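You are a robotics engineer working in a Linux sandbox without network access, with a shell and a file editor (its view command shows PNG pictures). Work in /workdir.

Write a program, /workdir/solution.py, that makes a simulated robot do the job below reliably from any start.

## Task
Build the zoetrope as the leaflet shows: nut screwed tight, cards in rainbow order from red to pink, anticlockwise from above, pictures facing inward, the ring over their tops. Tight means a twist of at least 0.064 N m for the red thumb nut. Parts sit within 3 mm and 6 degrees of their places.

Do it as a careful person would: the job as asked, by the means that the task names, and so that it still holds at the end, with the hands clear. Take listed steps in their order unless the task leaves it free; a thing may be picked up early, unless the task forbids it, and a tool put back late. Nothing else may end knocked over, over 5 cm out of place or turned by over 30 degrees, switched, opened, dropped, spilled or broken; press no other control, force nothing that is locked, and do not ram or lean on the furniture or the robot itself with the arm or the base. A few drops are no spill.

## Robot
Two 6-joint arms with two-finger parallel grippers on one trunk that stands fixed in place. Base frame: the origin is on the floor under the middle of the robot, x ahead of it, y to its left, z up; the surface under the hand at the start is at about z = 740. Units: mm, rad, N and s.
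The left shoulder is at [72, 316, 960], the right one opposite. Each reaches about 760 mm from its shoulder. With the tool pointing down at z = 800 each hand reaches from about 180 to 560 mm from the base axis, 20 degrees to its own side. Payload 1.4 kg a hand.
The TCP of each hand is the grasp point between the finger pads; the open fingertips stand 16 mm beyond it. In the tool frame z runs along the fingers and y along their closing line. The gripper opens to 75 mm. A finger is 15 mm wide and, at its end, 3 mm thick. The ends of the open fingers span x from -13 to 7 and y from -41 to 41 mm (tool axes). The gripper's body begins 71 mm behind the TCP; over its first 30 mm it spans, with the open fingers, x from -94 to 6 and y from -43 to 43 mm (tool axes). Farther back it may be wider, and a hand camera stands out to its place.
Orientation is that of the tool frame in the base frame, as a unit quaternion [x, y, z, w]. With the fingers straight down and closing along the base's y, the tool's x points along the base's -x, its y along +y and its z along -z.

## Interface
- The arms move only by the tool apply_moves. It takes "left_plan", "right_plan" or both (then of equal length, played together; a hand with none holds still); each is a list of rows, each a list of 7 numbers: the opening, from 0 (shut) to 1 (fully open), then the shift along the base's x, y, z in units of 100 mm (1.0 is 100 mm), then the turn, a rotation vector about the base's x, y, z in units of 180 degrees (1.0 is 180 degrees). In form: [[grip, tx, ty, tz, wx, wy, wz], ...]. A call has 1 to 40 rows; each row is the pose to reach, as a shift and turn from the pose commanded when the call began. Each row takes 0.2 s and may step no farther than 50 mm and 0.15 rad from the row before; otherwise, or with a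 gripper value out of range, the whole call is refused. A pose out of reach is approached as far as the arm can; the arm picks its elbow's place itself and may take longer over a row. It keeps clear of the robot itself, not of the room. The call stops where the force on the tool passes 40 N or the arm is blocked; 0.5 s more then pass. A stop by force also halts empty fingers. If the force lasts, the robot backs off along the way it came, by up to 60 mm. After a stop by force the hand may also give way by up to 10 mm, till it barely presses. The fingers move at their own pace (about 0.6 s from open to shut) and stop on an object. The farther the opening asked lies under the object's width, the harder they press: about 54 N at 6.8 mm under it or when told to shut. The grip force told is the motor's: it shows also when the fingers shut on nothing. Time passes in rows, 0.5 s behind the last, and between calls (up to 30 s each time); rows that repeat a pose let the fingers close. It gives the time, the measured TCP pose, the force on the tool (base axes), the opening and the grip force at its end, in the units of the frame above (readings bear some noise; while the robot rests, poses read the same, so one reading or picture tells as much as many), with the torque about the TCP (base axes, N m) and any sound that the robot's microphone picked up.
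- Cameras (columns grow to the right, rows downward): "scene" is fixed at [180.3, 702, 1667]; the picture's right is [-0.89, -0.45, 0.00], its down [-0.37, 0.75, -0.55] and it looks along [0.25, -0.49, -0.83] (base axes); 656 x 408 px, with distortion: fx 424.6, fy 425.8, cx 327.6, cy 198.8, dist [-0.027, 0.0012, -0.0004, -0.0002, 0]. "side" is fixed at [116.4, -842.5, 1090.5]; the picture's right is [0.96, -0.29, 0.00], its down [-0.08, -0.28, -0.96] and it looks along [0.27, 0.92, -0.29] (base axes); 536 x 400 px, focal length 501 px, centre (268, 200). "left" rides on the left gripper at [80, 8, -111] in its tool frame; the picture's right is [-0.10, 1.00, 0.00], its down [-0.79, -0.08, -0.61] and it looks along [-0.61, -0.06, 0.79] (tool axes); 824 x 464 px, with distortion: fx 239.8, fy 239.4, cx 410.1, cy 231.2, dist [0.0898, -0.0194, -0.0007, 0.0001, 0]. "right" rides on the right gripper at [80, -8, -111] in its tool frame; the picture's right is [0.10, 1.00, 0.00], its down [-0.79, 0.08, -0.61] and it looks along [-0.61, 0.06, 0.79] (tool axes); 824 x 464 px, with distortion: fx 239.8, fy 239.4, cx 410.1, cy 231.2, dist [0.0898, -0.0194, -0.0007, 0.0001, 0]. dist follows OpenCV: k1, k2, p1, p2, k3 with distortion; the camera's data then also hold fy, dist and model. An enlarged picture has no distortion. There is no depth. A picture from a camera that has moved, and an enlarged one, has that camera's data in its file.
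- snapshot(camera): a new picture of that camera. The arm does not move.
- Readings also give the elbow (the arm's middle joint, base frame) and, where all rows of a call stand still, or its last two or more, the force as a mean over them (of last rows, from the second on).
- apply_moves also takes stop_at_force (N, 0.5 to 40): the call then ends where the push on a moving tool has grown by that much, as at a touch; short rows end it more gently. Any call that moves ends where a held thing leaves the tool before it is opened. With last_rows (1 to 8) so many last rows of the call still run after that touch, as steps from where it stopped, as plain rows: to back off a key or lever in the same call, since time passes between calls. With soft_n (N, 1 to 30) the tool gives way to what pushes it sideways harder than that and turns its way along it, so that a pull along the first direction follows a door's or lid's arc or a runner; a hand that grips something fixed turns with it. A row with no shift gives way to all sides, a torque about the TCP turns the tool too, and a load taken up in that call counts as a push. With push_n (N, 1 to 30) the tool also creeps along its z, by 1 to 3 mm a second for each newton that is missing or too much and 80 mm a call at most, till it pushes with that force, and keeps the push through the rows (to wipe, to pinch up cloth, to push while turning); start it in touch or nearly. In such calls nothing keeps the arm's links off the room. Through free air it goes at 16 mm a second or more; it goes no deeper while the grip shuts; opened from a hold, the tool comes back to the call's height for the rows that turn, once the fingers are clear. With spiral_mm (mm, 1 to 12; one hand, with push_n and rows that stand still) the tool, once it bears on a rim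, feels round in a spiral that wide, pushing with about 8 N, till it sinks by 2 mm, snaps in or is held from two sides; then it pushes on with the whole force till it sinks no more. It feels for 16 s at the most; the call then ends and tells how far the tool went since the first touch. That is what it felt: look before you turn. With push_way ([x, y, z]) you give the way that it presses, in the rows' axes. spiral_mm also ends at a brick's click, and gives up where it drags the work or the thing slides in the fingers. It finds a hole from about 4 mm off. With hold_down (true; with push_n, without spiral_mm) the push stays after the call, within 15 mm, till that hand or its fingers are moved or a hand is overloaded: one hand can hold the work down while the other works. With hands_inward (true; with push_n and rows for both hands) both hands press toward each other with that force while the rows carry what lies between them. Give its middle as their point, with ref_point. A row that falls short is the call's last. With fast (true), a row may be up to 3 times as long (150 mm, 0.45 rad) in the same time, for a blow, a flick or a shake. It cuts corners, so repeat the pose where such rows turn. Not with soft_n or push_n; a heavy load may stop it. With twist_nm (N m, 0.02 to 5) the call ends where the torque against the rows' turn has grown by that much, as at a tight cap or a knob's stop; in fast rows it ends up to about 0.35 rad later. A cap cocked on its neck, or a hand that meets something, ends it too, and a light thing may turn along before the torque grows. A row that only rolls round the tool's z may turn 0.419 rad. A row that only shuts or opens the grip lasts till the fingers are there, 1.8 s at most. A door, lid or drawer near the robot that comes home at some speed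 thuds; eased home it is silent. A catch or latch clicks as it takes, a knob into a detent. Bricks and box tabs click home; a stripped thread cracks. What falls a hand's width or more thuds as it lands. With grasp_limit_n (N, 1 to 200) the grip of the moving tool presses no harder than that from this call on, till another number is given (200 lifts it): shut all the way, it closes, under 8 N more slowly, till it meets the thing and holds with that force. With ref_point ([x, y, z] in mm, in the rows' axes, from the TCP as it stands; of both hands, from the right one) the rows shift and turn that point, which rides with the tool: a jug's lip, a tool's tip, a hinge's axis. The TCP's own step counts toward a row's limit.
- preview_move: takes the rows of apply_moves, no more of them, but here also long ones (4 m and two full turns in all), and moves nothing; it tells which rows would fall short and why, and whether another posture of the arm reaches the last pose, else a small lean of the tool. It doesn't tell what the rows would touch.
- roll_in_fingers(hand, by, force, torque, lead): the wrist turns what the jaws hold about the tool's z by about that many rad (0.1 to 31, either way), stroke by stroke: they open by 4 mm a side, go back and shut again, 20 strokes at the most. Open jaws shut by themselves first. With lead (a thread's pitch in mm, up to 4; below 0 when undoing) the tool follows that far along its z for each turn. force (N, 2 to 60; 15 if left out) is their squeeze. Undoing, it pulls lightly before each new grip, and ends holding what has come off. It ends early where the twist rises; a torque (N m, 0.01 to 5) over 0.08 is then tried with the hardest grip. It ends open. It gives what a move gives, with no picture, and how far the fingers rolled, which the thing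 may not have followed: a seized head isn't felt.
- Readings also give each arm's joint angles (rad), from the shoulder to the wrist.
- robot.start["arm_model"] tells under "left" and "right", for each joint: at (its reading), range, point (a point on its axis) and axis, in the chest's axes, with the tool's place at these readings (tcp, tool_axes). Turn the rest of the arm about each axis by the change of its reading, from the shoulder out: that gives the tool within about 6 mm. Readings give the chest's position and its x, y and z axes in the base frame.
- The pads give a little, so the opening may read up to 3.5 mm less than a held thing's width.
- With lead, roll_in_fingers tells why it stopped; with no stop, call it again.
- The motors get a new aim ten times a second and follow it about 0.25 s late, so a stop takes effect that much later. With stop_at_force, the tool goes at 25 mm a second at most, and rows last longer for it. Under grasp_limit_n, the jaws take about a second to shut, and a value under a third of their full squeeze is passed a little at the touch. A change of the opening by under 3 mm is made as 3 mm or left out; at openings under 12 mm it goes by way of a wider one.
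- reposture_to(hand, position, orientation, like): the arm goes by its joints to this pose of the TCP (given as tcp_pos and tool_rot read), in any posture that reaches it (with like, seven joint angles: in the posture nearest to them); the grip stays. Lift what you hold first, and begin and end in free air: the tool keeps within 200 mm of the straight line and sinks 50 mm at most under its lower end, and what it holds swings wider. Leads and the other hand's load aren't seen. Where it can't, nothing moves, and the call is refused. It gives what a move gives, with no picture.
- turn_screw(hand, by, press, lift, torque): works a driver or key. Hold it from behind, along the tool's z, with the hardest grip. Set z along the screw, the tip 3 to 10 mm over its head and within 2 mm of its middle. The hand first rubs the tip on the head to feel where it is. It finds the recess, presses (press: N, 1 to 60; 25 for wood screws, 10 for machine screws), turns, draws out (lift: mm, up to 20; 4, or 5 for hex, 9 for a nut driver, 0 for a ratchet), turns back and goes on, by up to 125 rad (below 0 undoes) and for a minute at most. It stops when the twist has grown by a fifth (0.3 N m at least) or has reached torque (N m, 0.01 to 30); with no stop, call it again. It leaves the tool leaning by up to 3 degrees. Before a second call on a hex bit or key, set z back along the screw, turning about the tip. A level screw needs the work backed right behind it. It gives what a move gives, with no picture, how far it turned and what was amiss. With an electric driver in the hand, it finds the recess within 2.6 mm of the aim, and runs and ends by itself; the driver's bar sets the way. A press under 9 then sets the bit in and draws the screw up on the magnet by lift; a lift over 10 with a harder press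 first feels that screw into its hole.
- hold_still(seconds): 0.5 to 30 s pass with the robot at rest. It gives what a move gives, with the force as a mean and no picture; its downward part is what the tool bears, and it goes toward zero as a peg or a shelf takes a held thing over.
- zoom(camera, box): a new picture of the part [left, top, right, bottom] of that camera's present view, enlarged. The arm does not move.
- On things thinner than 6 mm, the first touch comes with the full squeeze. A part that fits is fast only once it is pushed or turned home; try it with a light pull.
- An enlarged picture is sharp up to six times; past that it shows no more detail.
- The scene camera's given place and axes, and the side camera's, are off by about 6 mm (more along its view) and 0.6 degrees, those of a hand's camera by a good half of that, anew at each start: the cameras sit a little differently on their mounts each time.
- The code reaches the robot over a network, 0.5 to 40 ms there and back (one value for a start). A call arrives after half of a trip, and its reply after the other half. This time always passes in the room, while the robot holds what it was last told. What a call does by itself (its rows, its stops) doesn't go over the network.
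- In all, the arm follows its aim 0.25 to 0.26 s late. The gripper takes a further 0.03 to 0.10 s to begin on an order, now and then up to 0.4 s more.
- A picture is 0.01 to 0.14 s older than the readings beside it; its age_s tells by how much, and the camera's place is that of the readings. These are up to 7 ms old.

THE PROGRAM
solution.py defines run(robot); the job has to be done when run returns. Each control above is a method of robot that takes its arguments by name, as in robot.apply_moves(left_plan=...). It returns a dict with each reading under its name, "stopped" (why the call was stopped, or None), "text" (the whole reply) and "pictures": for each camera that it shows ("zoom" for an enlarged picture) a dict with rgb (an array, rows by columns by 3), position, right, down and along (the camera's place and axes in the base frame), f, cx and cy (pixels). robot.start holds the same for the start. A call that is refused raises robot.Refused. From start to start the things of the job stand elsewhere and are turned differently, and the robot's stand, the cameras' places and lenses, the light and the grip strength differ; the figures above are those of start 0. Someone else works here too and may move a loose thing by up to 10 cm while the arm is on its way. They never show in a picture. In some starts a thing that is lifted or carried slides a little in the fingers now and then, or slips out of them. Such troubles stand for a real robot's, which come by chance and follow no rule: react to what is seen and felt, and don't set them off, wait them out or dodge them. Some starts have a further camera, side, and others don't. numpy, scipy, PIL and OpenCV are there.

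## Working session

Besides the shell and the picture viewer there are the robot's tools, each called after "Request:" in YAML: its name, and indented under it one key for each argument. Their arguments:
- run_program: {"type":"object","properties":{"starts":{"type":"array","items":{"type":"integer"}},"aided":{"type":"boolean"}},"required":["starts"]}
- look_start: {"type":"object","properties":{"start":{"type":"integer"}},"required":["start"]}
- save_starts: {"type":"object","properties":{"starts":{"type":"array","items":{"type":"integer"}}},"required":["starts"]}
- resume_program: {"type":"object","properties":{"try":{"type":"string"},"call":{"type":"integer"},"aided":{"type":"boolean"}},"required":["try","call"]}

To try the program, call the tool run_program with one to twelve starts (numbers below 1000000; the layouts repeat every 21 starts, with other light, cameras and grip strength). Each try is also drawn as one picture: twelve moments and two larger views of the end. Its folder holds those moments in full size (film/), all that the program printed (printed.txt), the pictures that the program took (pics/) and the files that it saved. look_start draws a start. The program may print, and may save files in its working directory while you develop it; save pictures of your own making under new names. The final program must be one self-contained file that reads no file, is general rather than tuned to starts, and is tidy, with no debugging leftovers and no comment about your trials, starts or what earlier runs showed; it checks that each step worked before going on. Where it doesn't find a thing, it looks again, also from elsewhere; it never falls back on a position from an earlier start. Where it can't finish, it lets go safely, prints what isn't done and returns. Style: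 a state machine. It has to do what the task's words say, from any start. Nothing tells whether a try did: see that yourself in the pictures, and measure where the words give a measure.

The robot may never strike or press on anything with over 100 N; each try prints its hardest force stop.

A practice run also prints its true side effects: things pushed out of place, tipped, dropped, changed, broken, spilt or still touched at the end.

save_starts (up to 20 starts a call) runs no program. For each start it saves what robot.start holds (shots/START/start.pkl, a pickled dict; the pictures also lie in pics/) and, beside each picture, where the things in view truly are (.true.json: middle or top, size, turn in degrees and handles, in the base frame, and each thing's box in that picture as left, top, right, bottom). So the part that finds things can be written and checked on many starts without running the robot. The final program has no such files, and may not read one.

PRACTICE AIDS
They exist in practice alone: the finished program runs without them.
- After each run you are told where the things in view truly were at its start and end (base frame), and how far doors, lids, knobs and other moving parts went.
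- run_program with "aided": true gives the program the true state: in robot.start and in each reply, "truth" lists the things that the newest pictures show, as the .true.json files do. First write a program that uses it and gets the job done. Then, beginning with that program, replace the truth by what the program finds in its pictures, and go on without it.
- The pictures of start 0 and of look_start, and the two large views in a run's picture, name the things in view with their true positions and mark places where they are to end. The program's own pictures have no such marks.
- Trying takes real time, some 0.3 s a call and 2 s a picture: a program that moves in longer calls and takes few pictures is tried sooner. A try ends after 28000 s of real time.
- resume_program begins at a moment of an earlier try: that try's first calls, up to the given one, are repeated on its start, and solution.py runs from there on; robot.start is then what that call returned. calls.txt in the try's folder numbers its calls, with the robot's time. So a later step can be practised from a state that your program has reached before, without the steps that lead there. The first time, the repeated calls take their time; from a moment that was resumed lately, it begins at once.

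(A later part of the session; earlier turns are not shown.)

```bash
cd /workdir; ls; wc -l src/*.py
```

```text
dev
pics
runs
shots
solution.py
src
src_v1
src_v2
src_v3
src_v4
src_v5
src_v6
src_v7
start0
tmp
   127 src/00_head.py
   350 src/10_arm.py
   263 src/20_picture.py
   151 src/25_shapes.py
   213 src/30_chart.py
   139 src/40_calibration.py
   272 src/50_bench.py
   308 src/55_hands.py
   257 src/58_workshop.py
   604 src/60_job.py
  2684 total
```

```bash
cd /workdir; cat src/00_head.py src/10_arm.py
```

```text
"""Builds the zoetrope of the leaflet with two soft arms and their hand cameras.

The program surveys the table, calibrates both arms on what it sees, and then runs a
state machine through the leaflet's steps. Every pick and every fit is aimed by a
close look and checked afterwards. Units are mm, rad and N, in the base frame.
"""
import collections
import contextlib
import functools
import itertools
import math

import cv2
import numpy as np
from scipy.optimize import linear_sum_assignment
from scipy.spatial import ConvexHull

DEG = math.pi / 180
TABLE = 740.0
UP = np.array([0.0, 0.0, 1.0])


class Trouble(Exception):
    """A step did not work out."""


# ---------------------------------------------------------------- rigid motions

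def turn(vector):
    """Rotation matrix of a rotation vector."""
    return cv2.Rodrigues(np.array(vector, float))[0]


def turn_vector(matrix):
    """Rotation vector of a rotation matrix."""
    axis = np.array([matrix[2, 1] - matrix[1, 2], matrix[0, 2] - matrix[2, 0],
                     matrix[1, 0] - matrix[0, 1]]) / 2
    sine, cosine = np.linalg.norm(axis), (np.trace(matrix) - 1) / 2
    if sine < 1e-4 and cosine < 0:
        return cv2.Rodrigues(np.array(matrix))[0].ravel()
    return axis * (math.atan2(sine, cosine) / sine) if sine > 1e-12 else axis


def frame(position=(0, 0, 0), rotation=None):
    """4 x 4 pose from a position and a rotation matrix."""
    pose = np.eye(4)
    pose[:3, 3] = position
    if rotation is not None:
        pose[:3, :3] = rotation
    return pose


def upright(x, y, z=TABLE, yaw=0.0):
    return frame((x, y, z), turn((0, 0, yaw)))


def inverse(pose):
    return np.linalg.inv(pose)


def carry(pose, points):
    """Points given in a frame, as seen from outside it."""
    return np.asarray(points, float) @ pose[:3, :3].T + pose[:3, 3]


def shifted(pose, shift):
    return frame(shift) @ pose


def raised(pose, height):
    return shifted(pose, height * UP)


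def tipped(point, angle):
    """A turn about the line along x through a point."""
    return frame(point, turn((angle, 0, 0))) @ frame(-np.asarray(point))


def nudge(step):
    """Pose of a small motion given as shift and rotation vector."""
    return frame(step[:3], turn(step[3:6]))


def into_frame(pose):
    """Matrix that turns a small motion of a frame into one of a frame at `pose` within it."""
    rotation, skew = pose[:3, :3].T, np.cross(np.eye(3), pose[:3, 3])
    return np.block([[rotation, -rotation @ skew], [np.zeros((3, 3)), rotation]])


def difference(start, end):
    """Shift and rotation vector from one pose to another, in the outer axes."""
    return np.r_[end[:3, 3] - start[:3, 3], turn_vector(end[:3, :3] @ start[:3, :3].T)]


def blend(start, end, share):
    step = difference(start, end) * share
    return frame(start[:3, 3] + step[:3], turn(step[3:]) @ start[:3, :3])


def heading(vector):
    return math.atan2(vector[1], vector[0])


def wrap(angle, period=2 * math.pi):
    return (angle + period / 2) % period - period / 2


def apart(a, b):
    """Level distance between two points."""
    return math.hypot(a[0] - b[0], a[1] - b[1])


def lean(pose):
    """Angle between a frame's z and the vertical."""
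    return math.acos(min(1.0, pose[2, 2]))


def level(pose, z=None):
    """The upright pose nearest to another."""
    return upright(*pose[:2, 3], pose[2, 3] if z is None else z, heading(pose[:3, 0]))


def tool_axes(facing, tilt=0.0, roll=0.0):
    """Fingers down with the camera looking along `facing`, tips tilted that way, then rolled."""
    return turn((0, 0, facing)) @ turn((0, -tilt, 0)) @ turn((0, 0, roll)) @ np.diag([-1.0, 1, -1])


# ---------------------------------------------------------------- the hand's shape

TIP = 16.0
PAD_X = -1.0
FULL_OPENING = 75.0


class Hull:
    """A convex solid that tells how far points are outside it."""

    def __init__(self, corners):
        self.corners = np.array(corners, float)
        self.planes = np.unique(ConvexHull(self.corners).equations.round(4), axis=0)

    def distance(self, points):
        return (points @ self.planes[:, :-1].T + self.planes[:, -1]).max(-1)

    def hides(self, eye, points, margin):
        """Which points are behind the solid, grown by a margin, for an eye outside it."""
        start, end = (p @ self.planes[:, :-1].T + self.planes[:, -1] - margin for p in (eye, points))
        crossing = start / (start - end + 1e-9)
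        enters = np.where(start > 0, np.where(end < 0, crossing, 1), 0).max(-1)
        return enters < np.where((start <= 0) & (end > 0), crossing, 1).min(-1)


def box_corners(*spans):
    return np.array(list(itertools.product(*spans)), float)


def finger_corners(opening):
    """Corner sets of the tips and roots of both fingers, in the tool frame."""
    sections = [(TIP, -7.1, 2.9), (-11.2, -30.0, 7.8), (-58.0, -70.0, 28.0)]
    levels = [box_corners((back, 5.5), (opening / 2, opening / 2 + thick), (z,))
              for z, back, thick in sections]
    return [np.vstack(levels[i:i + 2]) * (1, side, 1) for side in (-1, 1) for i in (0, 1)]


def body_corners(opening):
    wide = max(45.0, opening / 2 + 30)
    return box_corners((-94, 7), (-wide, wide), (-101, -57))


@functools.lru_cache(maxsize=None)
def hand_solids(opening):
    """The hand as convex solids: fingers, body, wrist, camera and its bar."""
    rest = [box_corners((-90, 0), (-45, 45), (-260, -100)),
            box_corners((62, 108), (-24, 24), (-140, -96)),
            box_corners((0, 70), (-14, 14), (-130, -108))]
    return [Hull(c) for c in finger_corners(opening) + [body_corners(opening)] + rest]


# ---------------------------------------------------------------- one arm

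JOINTS = [0, 1, 3, 4, 5, 6]
STRAIGHT_ELBOW, LEAST_ELBOW = 14 * DEG, 28 * DEG
# Spread of the calibration terms: joint zeros, mount shift and turn, sag, camera turn, tool shift.
FAULT_SPREAD = np.r_[[2 * DEG] * 6, [8.0] * 3, [1 * DEG] * 3, [0.5 * DEG] * 3,
                     [0.35 * DEG] * 3, [1.0] * 3]
USUAL_SAG = np.array([0.2, 0.6, 0.5]) * DEG
JOINT_STIFFNESS = np.array([400, 400, 400, 10, 10, 10]) * 1000.0


def quaternion_matrix(quaternion):
    x, y, z, w = np.array(quaternion, float) / np.linalg.norm(quaternion)
    skew = np.array([[0, -z, y], [z, 0, -x], [-y, x, 0]])
    return np.eye(3) + 2 * w * skew + 2 * skew @ skew


def nearest_rotation(matrix):
    u, _, vt = np.linalg.svd(np.array(matrix, float))
    return u @ vt


class Arm:
    """Kinematics, calibration, motion and camera of one arm.

    `chain` gives poses as the robot reads them, `tool` where the fingers truly are.
    """

    def __init__(self, robot, name):
        self.robot, self.name = robot, name
        model, chest = robot.start["arm_model"][name], np.array(robot.start["chest position"])
        self.zero = np.array(model["at"])[JOINTS]
        self.limits = np.array(model["range"])[JOINTS] + (0.03, -0.03)
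        self.pivots = np.array(model["point"])[JOINTS] + chest
        self.axes = np.array(model["axis"])[JOINTS]
        self.axes /= np.linalg.norm(self.axes, axis=1)[:, None]
        self.home = frame(model["tcp"] + chest, nearest_rotation(model["tool_axes"]).T)
        self.base = self.pivots[0]
        self.side = math.copysign(1, self.base[1])
        self.faults, self.inward = np.zeros(len(FAULT_SPREAD)), 0.0
        self.read(robot.start)
        self.aim, self.grip, self.unsure = self.joints.copy(), self.opening, False
        self.lens = Picture(robot.start["pictures"][name])
        self.mount = inverse(self.chain(self.joints)[0]) @ self.lens.read_pose
        self.camera_shift = np.zeros(3)
        self.load, self.hold, self.way_out, self.parked = None, None, None, False
        self.table_tone = np.array([0.1, 0.24, 4.9])

    # -- kinematics

    def chain(self, joints):
        """Tool pose, joint axes and joint points of the ideal arm."""
        pose, axes, pivots = np.eye(4), [], []
        for axis, pivot, angle in zip(self.axes, self.pivots, joints - self.zero):
            axes.append(pose[:3, :3] @ axis)
            pivots.append(carry(pose, pivot))
            rotation = turn(axis * angle)
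            pose = pose @ frame(pivot - rotation @ pivot, rotation)
        return pose @ self.home, np.array(axes), np.array(pivots)

    def tool(self, joints, faults=None):
        """True tool pose at these joint readings."""
        faults = self.faults if faults is None else faults
        pivots = self.chain(joints)[2]
        outward = pivots[1, :2] - self.base[:2]
        levers = (pivots[5, :2] - pivots[1:4, :2]) @ outward / np.linalg.norm(outward)
        bent = joints + faults[:6] + np.r_[0, (USUAL_SAG + faults[12:15]) * levers / 400, 0, 0]
        mounting = frame(self.base) @ nudge(faults[6:12]) @ frame(-self.base)
        return mounting @ self.chain(bent)[0] @ frame(faults[18:21])

    def camera_in_tool(self, faults=None):
        faults = self.faults if faults is None else faults
        return frame(TIP * UP, turn(faults[15:18])) @ shifted(self.mount, self.camera_shift - TIP * UP)

    def note_pitch(self):
        """Notes how much farther inward the tool of the stretched arm points than it reads."""
        joints = np.array([0, 55, 40, 80, 90, 0]) * DEG
        ideal, axes, _ = self.chain(joints)
        self.inward = max(0.0, difference(ideal, self.tool(joints))[3:] @ axes[3])

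    def clamp(self, joints):
        """Readings short of the joints' stops, which elbow and wrist meet the sooner the more the tool points inward."""
        joints = np.clip(joints, *self.limits.T)
        joints[2] = max(joints[2], LEAST_ELBOW + self.inward)
        joints[3] = min(joints[3], self.limits[3, 1] - self.inward * (1 + 0.35 / (joints[2] - STRAIGHT_ELBOW)))
        return joints

    def solve(self, pose, seed=None, as_read=False):
        """Joint readings that bring the tool to a pose, or None where it is out of reach."""
        joints = self.first_guess(pose) if seed is None else seed.copy()
        weights = np.array([1, 1, 1, 200, 200, 200.0])
        last = np.inf
        for count in range(30):
            ideal, axes, pivots = self.chain(joints)
            error = difference(ideal if as_read else self.tool(joints), pose) * weights
            size = np.linalg.norm(error)
            if size < 0.02:
                return joints
            if count > 5 and size > 0.9 * last:
                break
            last = size
            jacobian = np.vstack([np.cross(axes, ideal[:3, 3] - pivots).T, axes.T]) * weights[:, None]
            step = np.linalg.solve(jacobian.T @ jacobian + 9 * np.eye(6), jacobian.T @ error)
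            joints = joints + step * min(1, 0.5 / np.abs(step).max())
            joints = joints if as_read else self.clamp(joints)
        return joints if as_read else None

    def first_guess(self, pose):
        wrist = carry(pose, (-44, 0, -200))
        joints = np.array([heading(wrist - self.base) * self.axes[0, 2], 0.6, 1.3, 1.0, math.pi / 2, 0])
        ideal, axes, _ = self.chain(joints)
        rest = ideal[:3, :3].T @ pose[:3, :3]
        roll = math.atan2(rest[1, 0] - rest[0, 1], rest[0, 0] + rest[1, 1])
        joints[5] = np.clip(roll * np.sign(axes[5] @ ideal[:3, 2]), -2, 2)
        return joints

    def bearing(self, point):
        return heading(np.asarray(point)[:2] - self.base[:2])

    def distance(self, point):
        return apart(point, self.base)

    def polar(self, bearing, radius, z, tilt=0.0, roll=0.0, swivel=0.0):
        """A tool pose given round the arm's base; `swivel` turns the tilted tool about the vertical."""
        position = (self.base[0] + radius * math.cos(bearing), self.base[1] + radius * math.sin(bearing), z)
        return frame(position, tool_axes(bearing + swivel, tilt, roll))

    # -- readings

    def read(self, reply):
        name = self.name
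        pose = frame(reply[name + "_tcp_pos"], quaternion_matrix(reply[name + "_tool_rot"]))
        self.joints = self.solve(pose, np.array(reply[name + "_joint angles"])[JOINTS], as_read=True)
        self.opening = reply[name + "_opening"]

    @property
    def pose(self):
        return self.tool(self.joints)

    @property
    def aimed(self):
        return self.tool(self.aim)

    # -- motion

    def play(self, path, grip=None, **options):
        """Runs through joint readings, one a row. Tells whether a twist that was asked for stopped it."""
        self.grip = self.grip if grip is None else grip
        for first in range(0, len(path), 40):
            part, origin = path[first:first + 40], self.chain(self.aim)[0]
            steps = [difference(origin, self.chain(joints)[0]) for joints in part]
            rows = [[min(1.0, self.grip / FULL_OPENING), *(s[:3] / 100), *(s[3:] / math.pi)] for s in steps]
            try:
                reply = self.robot.apply_moves(**{self.name + "_plan": np.array(rows).tolist()}, **options)
            except self.robot.Refused as refusal:
                raise Trouble(f"a move of the {self.name} arm was refused: {refusal}") from None
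            self.read(reply)
            self.aim = (self.joints if reply["stopped"] else part[-1]).copy()
            if reply["stopped"] and "twist_nm" in options and "torque" in reply["stopped"]:
                return True
            if reply["stopped"]:
                self.unsure = True
                raise Trouble(f"the {self.name} arm was stopped: {reply['stopped']}")
        return False

    def paced(self, start, along, count):
        """At least `count` rows along a path from share 0 to 1, eased at both ends."""
        count = max(1, math.ceil(count))
        while True:
            times = np.arange(1, count + 1) / count
            path = [along(t - 0.3 * math.sin(2 * math.pi * t) / (2 * math.pi)) for t in times]
            poses = [self.chain(joints)[0] for joints in [start] + path]
            steps = np.array([difference(a, b) for a, b in zip(poses, poses[1:])])
            if np.linalg.norm(steps[:, :3], axis=1).max() < 48 and np.linalg.norm(steps[:, 3:], axis=1).max() < 0.145:
                return path
            if count > 200:
                raise Trouble(f"the {self.name} arm has no smooth way")
            count = math.ceil(count * 1.2)

    def following(self, poses, seed=None):
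        """Joint readings for tool poses that lie close to each other."""
        path = [self.aim if seed is None else seed]
        for pose in poses:
            path.append(self.solve(pose, path[-1]))
            if path[-1] is None:
                raise Trouble(f"the {self.name} arm cannot reach along its way")
        return path[1:]

    def line(self, goal, pace):
        """Rows of a straight move from the aimed pose; `pace` is in mm a row."""
        start, step = self.aimed, difference(self.aimed, goal)
        count = 1.3 * max(np.linalg.norm(step[:3]) / pace, np.linalg.norm(step[3:]) / min(0.12, pace / 100))
        return self.paced(self.aim, lambda share: self.following([blend(start, goal, share)])[0], count)

    def move(self, goal, pace=12.0, grip=None):
        self.play(self.line(goal, pace), grip)

    def move_by(self, shift, pace=8.0, grip=None):
        self.move(shifted(self.aimed, shift), pace, grip)

    def back_out(self, pace=8.0):
        """Leaves the work by the way that was noted for it."""
        self.move(self.tool(self.within_reach(self.way_out, self.aim)), pace)

    def steer(self, goal, pace=8.0):
        """Moves so that the tool itself, which trails its aim, comes to a pose."""
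        step, aimed = difference(self.pose, goal), self.aimed
        self.move(frame(aimed[:3, 3] + step[:3], turn(step[3:]) @ aimed[:3, :3]), pace)

    def settle(self, goal, within=0.8):
        for _ in range(3):
            step = difference(self.pose, goal)
            if np.linalg.norm(step[:3]) < within and np.linalg.norm(step[3:]) < within * DEG:
                return
            self.steer(goal)

    def swivel(self, axis, in_tool, start, end, pace, grip=None, **options):
        """Turns about the z of a frame, which lies at `in_tool` in the tool; `pace` is in rad a row."""
        angles = np.linspace(start, end, math.ceil(abs(end - start) / pace) + 1)
        poses = [axis @ upright(0, 0, 0, angle) @ inverse(in_tool) for angle in angles]
        approach = self.line(poses[0], 8.0)
        return self.play(approach + self.following(poses[1:], approach[-1]), grip, **options)

    def pressing(self, joints, force):
        """The aim at which the soft joints, held at these readings, press the fingertips on with a force."""
        pose, axes, pivots = self.chain(joints)
        return joints + np.cross(axes, carry(pose, TIP * UP) - pivots) @ force / JOINT_STIFFNESS

    @property
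    def astray(self):
        """How far the tool is from its aim."""
        return math.dist(self.pose[:3, 3], self.aimed[:3, 3])

    @property
    def held_up(self):
        """How far the tool stands above its aim."""
        return self.pose[2, 3] - self.aimed[2, 3]

    def within_reach(self, pose, seed=None):
        """Joint readings for a pose, tilted outward and then drawn toward the base as far as the reach demands."""
        inward = np.r_[self.base[:2] - pose[:2, 3], 0] / self.distance(pose[:3, 3])
        for tilt, pull in [(tilt, 0) for tilt in range(0, 21, 3)] + [(21, pull) for pull in range(0, 260, 15)]:
            rotation = turn(np.cross(UP, inward) * tilt * DEG) @ pose[:3, :3]
            joints = self.solve(frame(pose[:3, 3] + pull * inward, rotation), seed)
            if joints is not None:
                return joints
        return self.aim if seed is None else seed

    def above(self, joints, height):
        pose = self.tool(joints)
        return self.within_reach(raised(pose, height - pose[2, 3]), joints) if height > pose[2, 3] else joints

    def through(self, stations, pace=38.0):
        """Rows from the aimed joint readings by way of others."""
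        path = [self.aim]
        for station in stations:
            start = path[-1]
            step = difference(self.chain(start)[0], self.chain(station)[0])
            count = 1.3 * max(np.linalg.norm(step[:3]) / pace, np.linalg.norm(step[3:]) / 0.14,
                              abs(station[2] - start[2]) / 0.1)
            if count > 0.01:
                path += self.paced(start, lambda share: start + share * (station - start), count + 1)
        return path[1:]

    def go_through(self, stations, grip=None):
        """Moves through free air by way of joint readings and comes to rest, where an unsure aim shows again."""
        self.play(self.through(stations) + stations[-1:] * 2, grip)
        for _ in range(2):
            if self.unsure or self.astray > 6:
                self.play([self.aim] * 4)
        if self.unsure or self.astray > 12:
            self.aim, self.unsure = self.joints.copy(), self.load is not None

    def set_grip(self, opening, **options):
        self.play([self.aim], opening, **options)

    # -- camera

    def snapshot(self):
        return self.placed(self.robot.snapshot(camera=self.name)["pictures"][self.name])

    def close_up(self, points):
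        """An enlarged picture that holds these points."""
        seen = carry(inverse(self.pose @ self.camera_in_tool()), points)
        pixels = self.lens.pixels(seen)
        size = np.array([self.lens.width, self.lens.height], float)
        half = size / 2 * np.clip((np.ptp(pixels, axis=0) / size).max(), 1 / 6, 0.8)
        middle = np.clip((pixels.min(0) + pixels.max(0)) / 2, half, size - half)
        box = [int(v) for v in np.r_[middle - half, middle + half].round()]
        return self.placed(self.robot.zoom(camera=self.name, box=box)["pictures"]["zoom"])

    def placed(self, data):
        picture = Picture(data)
        picture.arm, picture.opening = self, self.opening
        picture.joints = self.solve(picture.read_pose @ inverse(self.mount), self.joints, as_read=True)
        picture.locate()
        return picture
```

```bash
cd /workdir; cat src/20_picture.py src/25_shapes.py
```

```text
# ---------------------------------------------------------------- pictures and edges

# Ways in which the colour changes when an outline is crossed outward. Weights that sum
# to zero act on logarithms, so shadows and colour casts do not show in them.
LIGHTER = np.array([1, 1, 1]) / 3
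WARMER = np.array([1.0, 0, -1])
LESS_RED = np.array([-1.0, 1, 0])
LESS_BLUE = np.array([0.0, 1, -1])
WIDEST_VIEW = 1.8
# The squared number of spreads beyond which a fit is not believed.
UNLIKELY = 22


class Picture:
    """A picture from a hand camera, with its lens and its pose."""

    def __init__(self, data):
        self.image = cv2.GaussianBlur(data["rgb"].astype(np.float32), (0, 0), 0.7)
        self.height, self.width = self.image.shape[:2]
        self.read_pose = frame(data["position"], nearest_rotation([data[k] for k in ("right", "down", "along")]).T)
        self.focal = np.array([data["f"], data.get("fy", data["f"])])
        self.centre = np.array([data["cx"], data["cy"]]) - 0.5
        self.distortion = data.get("dist", [0] * 5)

    def locate(self):
        """Works out the true pose and what the hand hides, by the arm's present calibration."""
        in_tool = self.arm.camera_in_tool()
        self.tool = self.arm.tool(self.joints)
        self.pose = self.tool @ in_tool
        self.blind, self.screens = [], []
        for corners in finger_corners(self.opening) + [body_corners(self.opening)]:
            seen = carry(inverse(in_tool), corners)
            self.blind.append(Hull(seen[:, :2] / seen[:, 2:]))

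    def screened_by(self, things, subject=None):
        """Leaves out from now on what these things hide. The subject's main body hides nothing."""
        self.screens = [(solid, inverse(thing.pose) @ self.pose) for thing in things
                        for solid in thing.kind.solids[thing.kind.bodies if thing is subject else 0:]]
        return self

    def pixels(self, seen):
        """Pixel positions of points in the camera's frame."""
        depth = np.maximum(seen[..., 2], 1.0)
        x, y = seen[..., 0] / depth, seen[..., 1] / depth
        k1, k2, p1, p2, k3 = self.distortion
        r2 = x * x + y * y
        capped = np.minimum(r2, WIDEST_VIEW ** 2)
        gain = 1 + capped * (k1 + capped * (k2 + capped * k3))
        bent = [x * gain + 2 * p1 * x * y + p2 * (r2 + 2 * x * x), y * gain + p1 * (r2 + 2 * y * y) + 2 * p2 * x * y]
        return np.stack(bent, -1) * self.focal + self.centre

    def pixel_of(self, point):
        return self.pixels(carry(inverse(self.pose), point))

    def on_table(self, pixel, z=TABLE + 8):
        """The point at a height that shows at a pixel."""
        slopes = np.zeros(2)
        for _ in range(20):
            slopes += (pixel - self.pixels(np.r_[slopes, 1] * 100)) / self.focal * 0.8
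        ray = self.pose[:3, :3] @ np.r_[slopes, 1]
        return self.pose[:3, 3] + ray * (z - self.pose[2, 3]) / min(ray[2], -0.05)

    def shows(self, seen, margin=0.015):
        """Which points in the camera's frame are in the picture and not behind the hand."""
        slopes = seen[..., :2] / np.maximum(seen[..., 2:], 1.0)
        pixels = self.pixels(seen)
        shown = (seen[..., 2] > 20) & (np.linalg.norm(slopes, axis=-1) < WIDEST_VIEW)
        shown &= ((pixels > 3) & (pixels < (self.width - 4, self.height - 4))).all(-1)
        for hull in self.blind if margin is not None else []:
            shown &= hull.distance(slopes) > margin
        for solid, camera in self.screens:
            shown &= ~solid.hides(camera[:3, 3], carry(camera, seen), 1.2)
        return shown

    def sample(self, pixels):
        grid = pixels.reshape(len(pixels), -1, 2).astype(np.float32)
        colours = cv2.remap(self.image, grid, None, cv2.INTER_LINEAR, borderMode=cv2.BORDER_REPLICATE)
        return colours.reshape(*pixels.shape[:-1], 3)

    def colours(self, points):
        """Logarithmic colours at points of the room, and which of them are in view."""
        seen = carry(inverse(self.pose), points)
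        return np.log(self.sample(self.pixels(seen)) + 6), self.shows(seen)

    def edge_offsets(self, pixels, normals, change, reach):
        """Distance to the best edge along each normal, and that edge's strength."""
        places = np.arange(-reach - 1.5, reach + 1.51, 0.5)
        across = pixels[:, None] + places[None, :, None] * normals[:, None]
        along = (normals[:, ::-1] * (1, -1))[:, None]
        profile = sum(self.sample(across + k * along) for k in (-1, 0, 1)) / 3
        if abs(change.sum()) < 1e-6:
            signal = np.log(profile + 10) @ change
        else:
            signal = profile @ change
            signal /= np.abs(signal).max(1, keepdims=True) + 10
        slope, places = (signal[:, 3:] - signal[:, :-3]) / 1.5, (places[3:] + places[:-3]) / 2
        before, peak, after = slope[:, :-2], slope[:, 1:-1], slope[:, 2:]
        strength = np.where((peak >= before) & (peak >= after), peak, 0)
        offsets = places[1:-1] + 0.25 * (before - after) / np.minimum(before - 2 * peak + after, -1e-9)
        best = np.arange(len(pixels)), np.argmax(strength * np.exp(-0.5 * (places[1:-1] / (1.2 * reach)) ** 2), 1)
        return offsets[best], strength[best]


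class Outline:
    """Points on an edge of a thing, their tangents, a point on the inner side, and the colour change."""

    def __init__(self, points, tangents, inner, change):
        self.points, self.change = np.array(points, float), change
        self.tangents = np.broadcast_to(np.array(tangents, float), self.points.shape)
        self.inner = np.broadcast_to(np.array(inner, float), self.points.shape)

    def only(self, keep):
        return Outline(self.points[keep], self.tangents[keep], self.inner[keep], self.change)


def joined(outlines):
    parts = [np.vstack([getattr(o, key) for o in outlines]) for key in ("points", "tangents", "inner")]
    return Outline(*parts, outlines[0].change)


def segment(start, end, count, inner, change, margin=0.1):
    start, end = np.array(start, float), np.array(end, float)
    shares = np.linspace(margin, 1 - margin, count)[:, None] if count > 1 else np.array([[0.5]])
    return Outline(start + shares * (end - start), (end - start) / np.linalg.norm(end - start), inner, change)


def ring_points(radius, z, count, phase=0.0):
    angles = phase + (np.arange(count) + 0.5) * 2 * math.pi / count
    return np.c_[radius * np.cos(angles), radius * np.sin(angles), np.broadcast_to(z, count)]


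def circle(radius, z, count, change):
    points = ring_points(radius, z, count)
    return Outline(points, np.cross(UP, points) / radius, (0, 0, z), change)


def turned(profile, eye, count, change):
    """Contour of a turned shape. Its profile runs up the outside, as corners (radius, z)."""
    profile, parts = np.array(profile, float), []
    spokes = ring_points(1, 0, count, heading(eye))
    runs = np.diff(profile, axis=0)
    normals = [run[1] * spokes - run[0] * UP for run in runs / np.linalg.norm(runs, axis=1)[:, None]]
    for (radius, z), before, after in zip(profile[1:], normals, normals[1:]):
        points = radius * spokes + z * UP
        on_contour = ((eye - points) * before).sum(1) * ((eye - points) * after).sum(1) < 0
        parts.append(Outline(points, np.cross(UP, spokes), points - before - after, change).only(on_contour))
    return joined(parts)


def box_contour(size, eye, counts, change, odd_face=None):
    """Contour of a box that stands on the origin, leaving out a face of another colour."""
    half = np.array(size) / 2
    middle, parts = half * UP, []
    faces = {(axis, side): side * half[axis] * np.eye(3)[axis] for axis in range(3) for side in (-1, 1)}
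    shown = [(axis, side) for axis, side in faces
             if side * (eye - middle)[axis] > half[axis] and (axis, side) != odd_face]
    for face, other in itertools.product(shown, faces):
        if other not in shown and other[0] != face[0]:
            axis = 3 - face[0] - other[0]
            point, run = middle + faces[face] + faces[other], faces[axis, 1]
            parts.append(segment(point - run, point + run, counts[axis], middle + faces[face], change,
                                 0.05 if half[axis] > 5 else 0.35))
    return joined(parts)


class Sighting:
    """Points of one thing, and the lines in one picture on which they were seen."""

    def __init__(self, picture, points, targets, normals, expected=0):
        self.picture, self.expected = picture, expected
        self.points, self.targets, self.normals = points, targets, normals

    @classmethod
    def of_edges(cls, picture, in_camera, outlines, reach, margin=0.015):
        found, expected = [(np.zeros((0, 3)), np.zeros((0, 2)), np.zeros((0, 2)))], 0
        for outline in outlines(inverse(in_camera)[:3, 3]):
            outline = outline.only(picture.shows(carry(in_camera, outline.points), margin))
            if not len(outline.points):
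                continue
            expected += len(outline.points)
            pixels, ahead, inner = (picture.pixels(carry(in_camera, p)) for p in (
                outline.points, outline.points + 0.2 * outline.tangents, outline.inner))
            normals = (ahead - pixels)[:, ::-1] * (1, -1)
            normals /= np.linalg.norm(normals, axis=1)[:, None] + 1e-9
            normals *= np.sign(((pixels - inner) * normals).sum(1))[:, None]
            offsets, strength = picture.edge_offsets(pixels, normals, outline.change, reach)
            keep = strength > 0.018
            found.append((outline.points[keep], (pixels + offsets[:, None] * normals)[keep], normals[keep]))
        return cls(picture, *(np.vstack(part) for part in zip(*found)), expected)

    @classmethod
    def of_middle(cls, picture, pixel):
        return cls(picture, np.array([8 * UP] * 2), np.array([pixel] * 2), np.eye(2))

    def misses(self, in_camera, shift=0.0):
        return ((self.picture.pixels(carry(in_camera, self.points) + shift) - self.targets) * self.normals).sum(1)

    def linearised(self, in_camera):
        """The misses, and how they change with a small motion of the thing in its own frame."""
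        misses = self.misses(in_camera)
        slopes = np.stack([self.misses(in_camera, 0.05 * in_camera[:3, k]) - misses for k in range(3)], 1) / 0.05
        return misses, np.c_[slopes, np.cross(self.points, slopes)]

    def normal_equations(self, in_camera, tolerance):
        """Robust least squares for such a motion."""
        misses, jacobian = self.linearised(in_camera)
        weights = 1 / (1 + (misses / tolerance) ** 2) ** 2 / (1 + len(misses) / 30) / max(0.4, tolerance / 2) ** 2
        return jacobian.T @ (jacobian * weights[:, None]), jacobian.T @ (misses * weights)

    def pulled(self, in_camera, step, prior, tolerances):
        """The small motion of the thing that suits the lines best, starting from `step`."""
        for tolerance in tolerances:
            matrix, vector = self.normal_equations(in_camera @ nudge(step), tolerance)
            step = step - np.linalg.solve(matrix + prior, vector + prior @ step)
        return step

    def hits(self, in_camera, within):
        return int((np.abs(self.misses(in_camera)) < within).sum())


def firmness(spread, pivot):
    """Weights against small motions of a thing whose pose is good to `spread` at a point of it."""
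    scaled = into_frame(frame(pivot)) / np.array(spread, float)[:, None]
    return scaled.T @ scaled


class Fit:
    """Pose of a thing by its edges, from a guess that is good to `spread` along the thing's axes.

    The edges are sought within `reach` mm of the guess, then of places round it. `shown` is
    the number of their points that are in view, and `share` the part of these that was met.
    """

    def __init__(self, picture, guess, outlines, spread, reach, margin=0.015, camera=None, pivot=(0, 0, 0)):
        in_camera = inverse(picture.pose if camera is None else camera) @ guess
        middle = np.vstack([outline.points for outline in outlines(inverse(in_camera)[:3, 3])]).mean(0)
        scale = picture.focal[0] / np.linalg.norm(carry(in_camera, middle))
        prior, self.share = firmness(spread, pivot), -1.0
        for start in [np.zeros(3), *ring_points(reach, 0, 8, math.pi / 8)]:
            step = np.r_[start @ in_camera[:3, :3], 0, 0, 0]
            for pixels in np.geomspace(max(3.0, reach * scale * (0.6 if start.any() else 1)), 2.5, 5):
                sighting = Sighting.of_edges(picture, in_camera @ nudge(step), outlines, pixels, margin)
                step = sighting.pulled(in_camera, step, prior, (pixels, pixels / 2, pixels / 3))
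            share = sighting.hits(in_camera @ nudge(step), max(1.2, 0.3 * scale)) / max(8, sighting.expected)
            if not start.any() or (share > self.share + 0.08 and step @ prior @ step < UNLIKELY):
                self.pose, self.step, self.share, self.shown = guess @ nudge(step), step, share, sighting.expected
            if self.share > 0.85:
                break


def finger_outlines(opening):
    """Contour of both fingers as their own camera sees them."""
    parts = []
    for side in (-1, 1):
        def at(x, thick, z):
            return x, side * (opening / 2 + thick), z
        runs = [(at(5.44, 0.6, TIP), at(5.44, 2.2, TIP), 3), (at(5.44, 2.78, TIP), at(5.37, 7.67, -11.2), 10),
                (at(5.37, 7.67, -11.2), at(5.45, 21.73, -45), 8), (at(4.5, 0, TIP), at(-6, 0, 15.9), 5),
                (at(-7.05, 0, 15.87), at(-30.3, 0.52, -12), 10)]
        parts += [segment(a, b, count, at(0, 2, -5), LIGHTER) for a, b, count in runs]
    return lambda eye: [joined(parts)]


# ---------------------------------------------------------------- the parts' shapes
# Each part's frame has its origin under its middle and z up. A card's picture faces its y.

SLOT_APOTHEM, SLOT_LENGTH, SLOT_WIDTH, SLOT_DEPTH, DISC_TOP = 67.1, 46.6, 3.2, 15.0, 17.9
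RACK_SIZE, RACK_SLOTS, RACK_FLOOR, RACK_PLAY = (270.0, 50.0, 18.0), (-99.0, -33.0, 33.0, 99.0), 5.0, 7 * DEG
CARD_SIZE = (46.0, 2.75, 85.0)
SPINDLE_TIP = 115.0


def stand_outlines(eye):
    return [turned([(0, 0), (60.8, 0), (62, 1.2), (62, 12.4), (60.8, 13.6), (14, 28)], eye, 144, -WARMER)]


def turntable_outlines(eye):
    return [turned([(0, 0), (76, 0), (77, 1), (77, 16.8), (75.9, 17.9), (0, 17.9)], eye, 48, LESS_BLUE)]


def slot_pose(index):
    """A slot's mouth in the turntable's frame, turned as its card is to stand."""
    return upright(0, 0, DISC_TOP, index * math.pi / 4) @ upright(SLOT_APOTHEM, 0, 0, math.pi / 2)


def slot_outlines(indices):
    corners = np.array([(-1, -1, 0), (1, -1, 0), (1, 1, 0), (-1, 1, 0)]) * (SLOT_LENGTH / 2, SLOT_WIDTH / 2, 0)
    outline = joined([segment(*carry(slot_pose(index), corners[[i, i - 1]]), (2, 8)[i % 2], slot_pose(index)[:3, 3],
                              LIGHTER, (0.35, 0.04)[i % 2]) for index in indices for i in range(4)])
    return lambda eye: [outline]


def ring_outlines(eye):
    return [turned([(68, 0), (79, 0), (79.5, 0.5), (79.5, 15), (78.5, 16), (59.5, 16), (58.6, 15.1), (58.6, 0),
                    (68, 0)], eye, 48, LIGHTER)]


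def collar_outlines(eye):
    return [turned([(0, 0), (10.1, 0), (10.75, 0.65), (10.75, 11.35), (10.1, 12), (0, 12)], eye, 24, -WARMER)]


def nut_outlines(eye):
    return [turned([(0, 4.7), (13.35, 4.7), (13.35, 12.9), (12.65, 14), (0, 14)], eye, 64, LESS_RED)]


def rack_outlines(eye):
    return [box_contour(RACK_SIZE, eye, (16, 4, 2), -WARMER)]


def card_outlines(change):
    return lambda eye: [box_contour(CARD_SIZE, eye, (10, 3, 16), change, (1, 1))]


def drum(*profile):
    """A convex turned shape, given its corners as (radius, z)."""
    return Hull(np.vstack([ring_points(1.02 * radius, z, 16) for radius, z in profile]))


def block(length, width, height):
    return Hull(box_corners((-length / 2, length / 2), (-width / 2, width / 2), (0, height)))


def hoop(inner, outer, height):
    """A ring as convex pieces."""
    rims = [ring_points(radius, z, 12) for radius in (inner, 1.03 * outer) for z in (0, height)]
    return [Hull([rim[i - k] for rim in rims for k in (0, 1)]) for i in range(12)]


def lathe(*profile):
    """Points on a turned shape, given its corners as (radius, z)."""
    points = []
    for start, end in zip(profile, profile[1:]):
        for radius, z in np.linspace(start, end, 2 + int(math.dist(start, end) / 8)):
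            points.append(ring_points(radius, z, max(6, int(radius))))
    return np.vstack(points)


def slab(length, width, height):
    """Points on the top and the sides of a box that stands on the origin."""
    spans = [np.linspace(low, high, 2 + int((high - low) / 8))
             for low, high in ((-length / 2, length / 2), (-width / 2, width / 2), (0, height))]
    points = box_corners(*spans)
    return points[(np.abs(points) >= np.array([length / 2, width / 2, height]) - 0.01).any(1)]


class Kind:
    """How a kind of thing looks and how it is held.

    The first `bodies` of its solids carry its outlines. The fingers close on `width`,
    with their tips at the height `floor`.
    """

    def __init__(self, material, radii, outlines, surface, solids, width=0.0, floor=0.0, bodies=1):
        self.material, (self.inner, self.outer) = material, radii
        self.outlines, self.surface, self.solids, self.bodies = outlines, surface, solids, bodies
        self.width, self.floor = width, floor
        self.height = surface[:, 2].max()
        self.corners = np.vstack([solid.corners for solid in solids])


KINDS = {
    "stand": Kind("wood", (0, 62), stand_outlines,
                  lathe((62, 0), (62, 13), (14, 28), (14, 40), (4, 40), (4, SPINDLE_TIP)),
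                  [drum((62, 0), (62, 13), (14, 28)), drum((14, 28), (14, 40)), drum((4, 40), (4, SPINDLE_TIP))],
                  8, 75),
    "turntable": Kind("white", (0, 77), turntable_outlines, lathe((77, 0), (77, 18), (16, 18), (16, 40), (4, 40)),
                      [drum((77, 0), (77, 18)), drum((16, 18), (16, 40))], 32, 22),
    "ring": Kind("black", (58, 80), ring_outlines, lathe((58, 0), (58, 16), (80, 16), (80, 0)),
                 hoop(58, 80, 16), 21, 3, bodies=12),
    "collar": Kind("brass", (3, 11), collar_outlines, lathe((11, 0), (11, 12), (4, 12)),
                   [drum((11, 0), (11, 12))], 22, 3),
    "nut": Kind("red", (0, 14), nut_outlines, lathe((9, 0), (14, 4), (14, 14), (3, 14)),
                [drum((9, 0), (14, 4), (14, 14))], 28, 4),
    "rack": Kind("wood", (0, 137), rack_outlines, slab(*RACK_SIZE), [block(*RACK_SIZE)]),
    "card": Kind(None, (0, 23), None, slab(*CARD_SIZE), [block(*CARD_SIZE)], 3, 65),
}


class Thing:
    """A thing and its pose. The things of one `group` stand on each other and move as one."""

    def __init__(self, name, pose):
        self.name, self.kind, self.pose = name, KINDS[name], pose
        self.label, self.colour, self.group = name, None, [self]

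    @property
    def place(self):
        return self.pose[:3, 3]

    @property
    def resting(self):
        """Its pose, with its group set upright on the table."""
        base = self.group[0].pose
        return level(base, TABLE) @ inverse(base) @ self.pose

    @property
    def surface(self):
        return carry(self.pose, self.kind.surface)

    def move_to(self, pose):
        motion = pose @ inverse(self.pose)
        for member in self.group:
            member.pose = motion @ member.pose

    def leave(self):
        if self is not self.group[0]:
            self.group.remove(self)
            self.group = [self]

    def join(self, other, pose):
        """Comes to stand on another thing, at a pose in that one's frame."""
        self.leave()
        self.pose, self.group = other.pose @ pose, other.group
        self.group.append(self)
```

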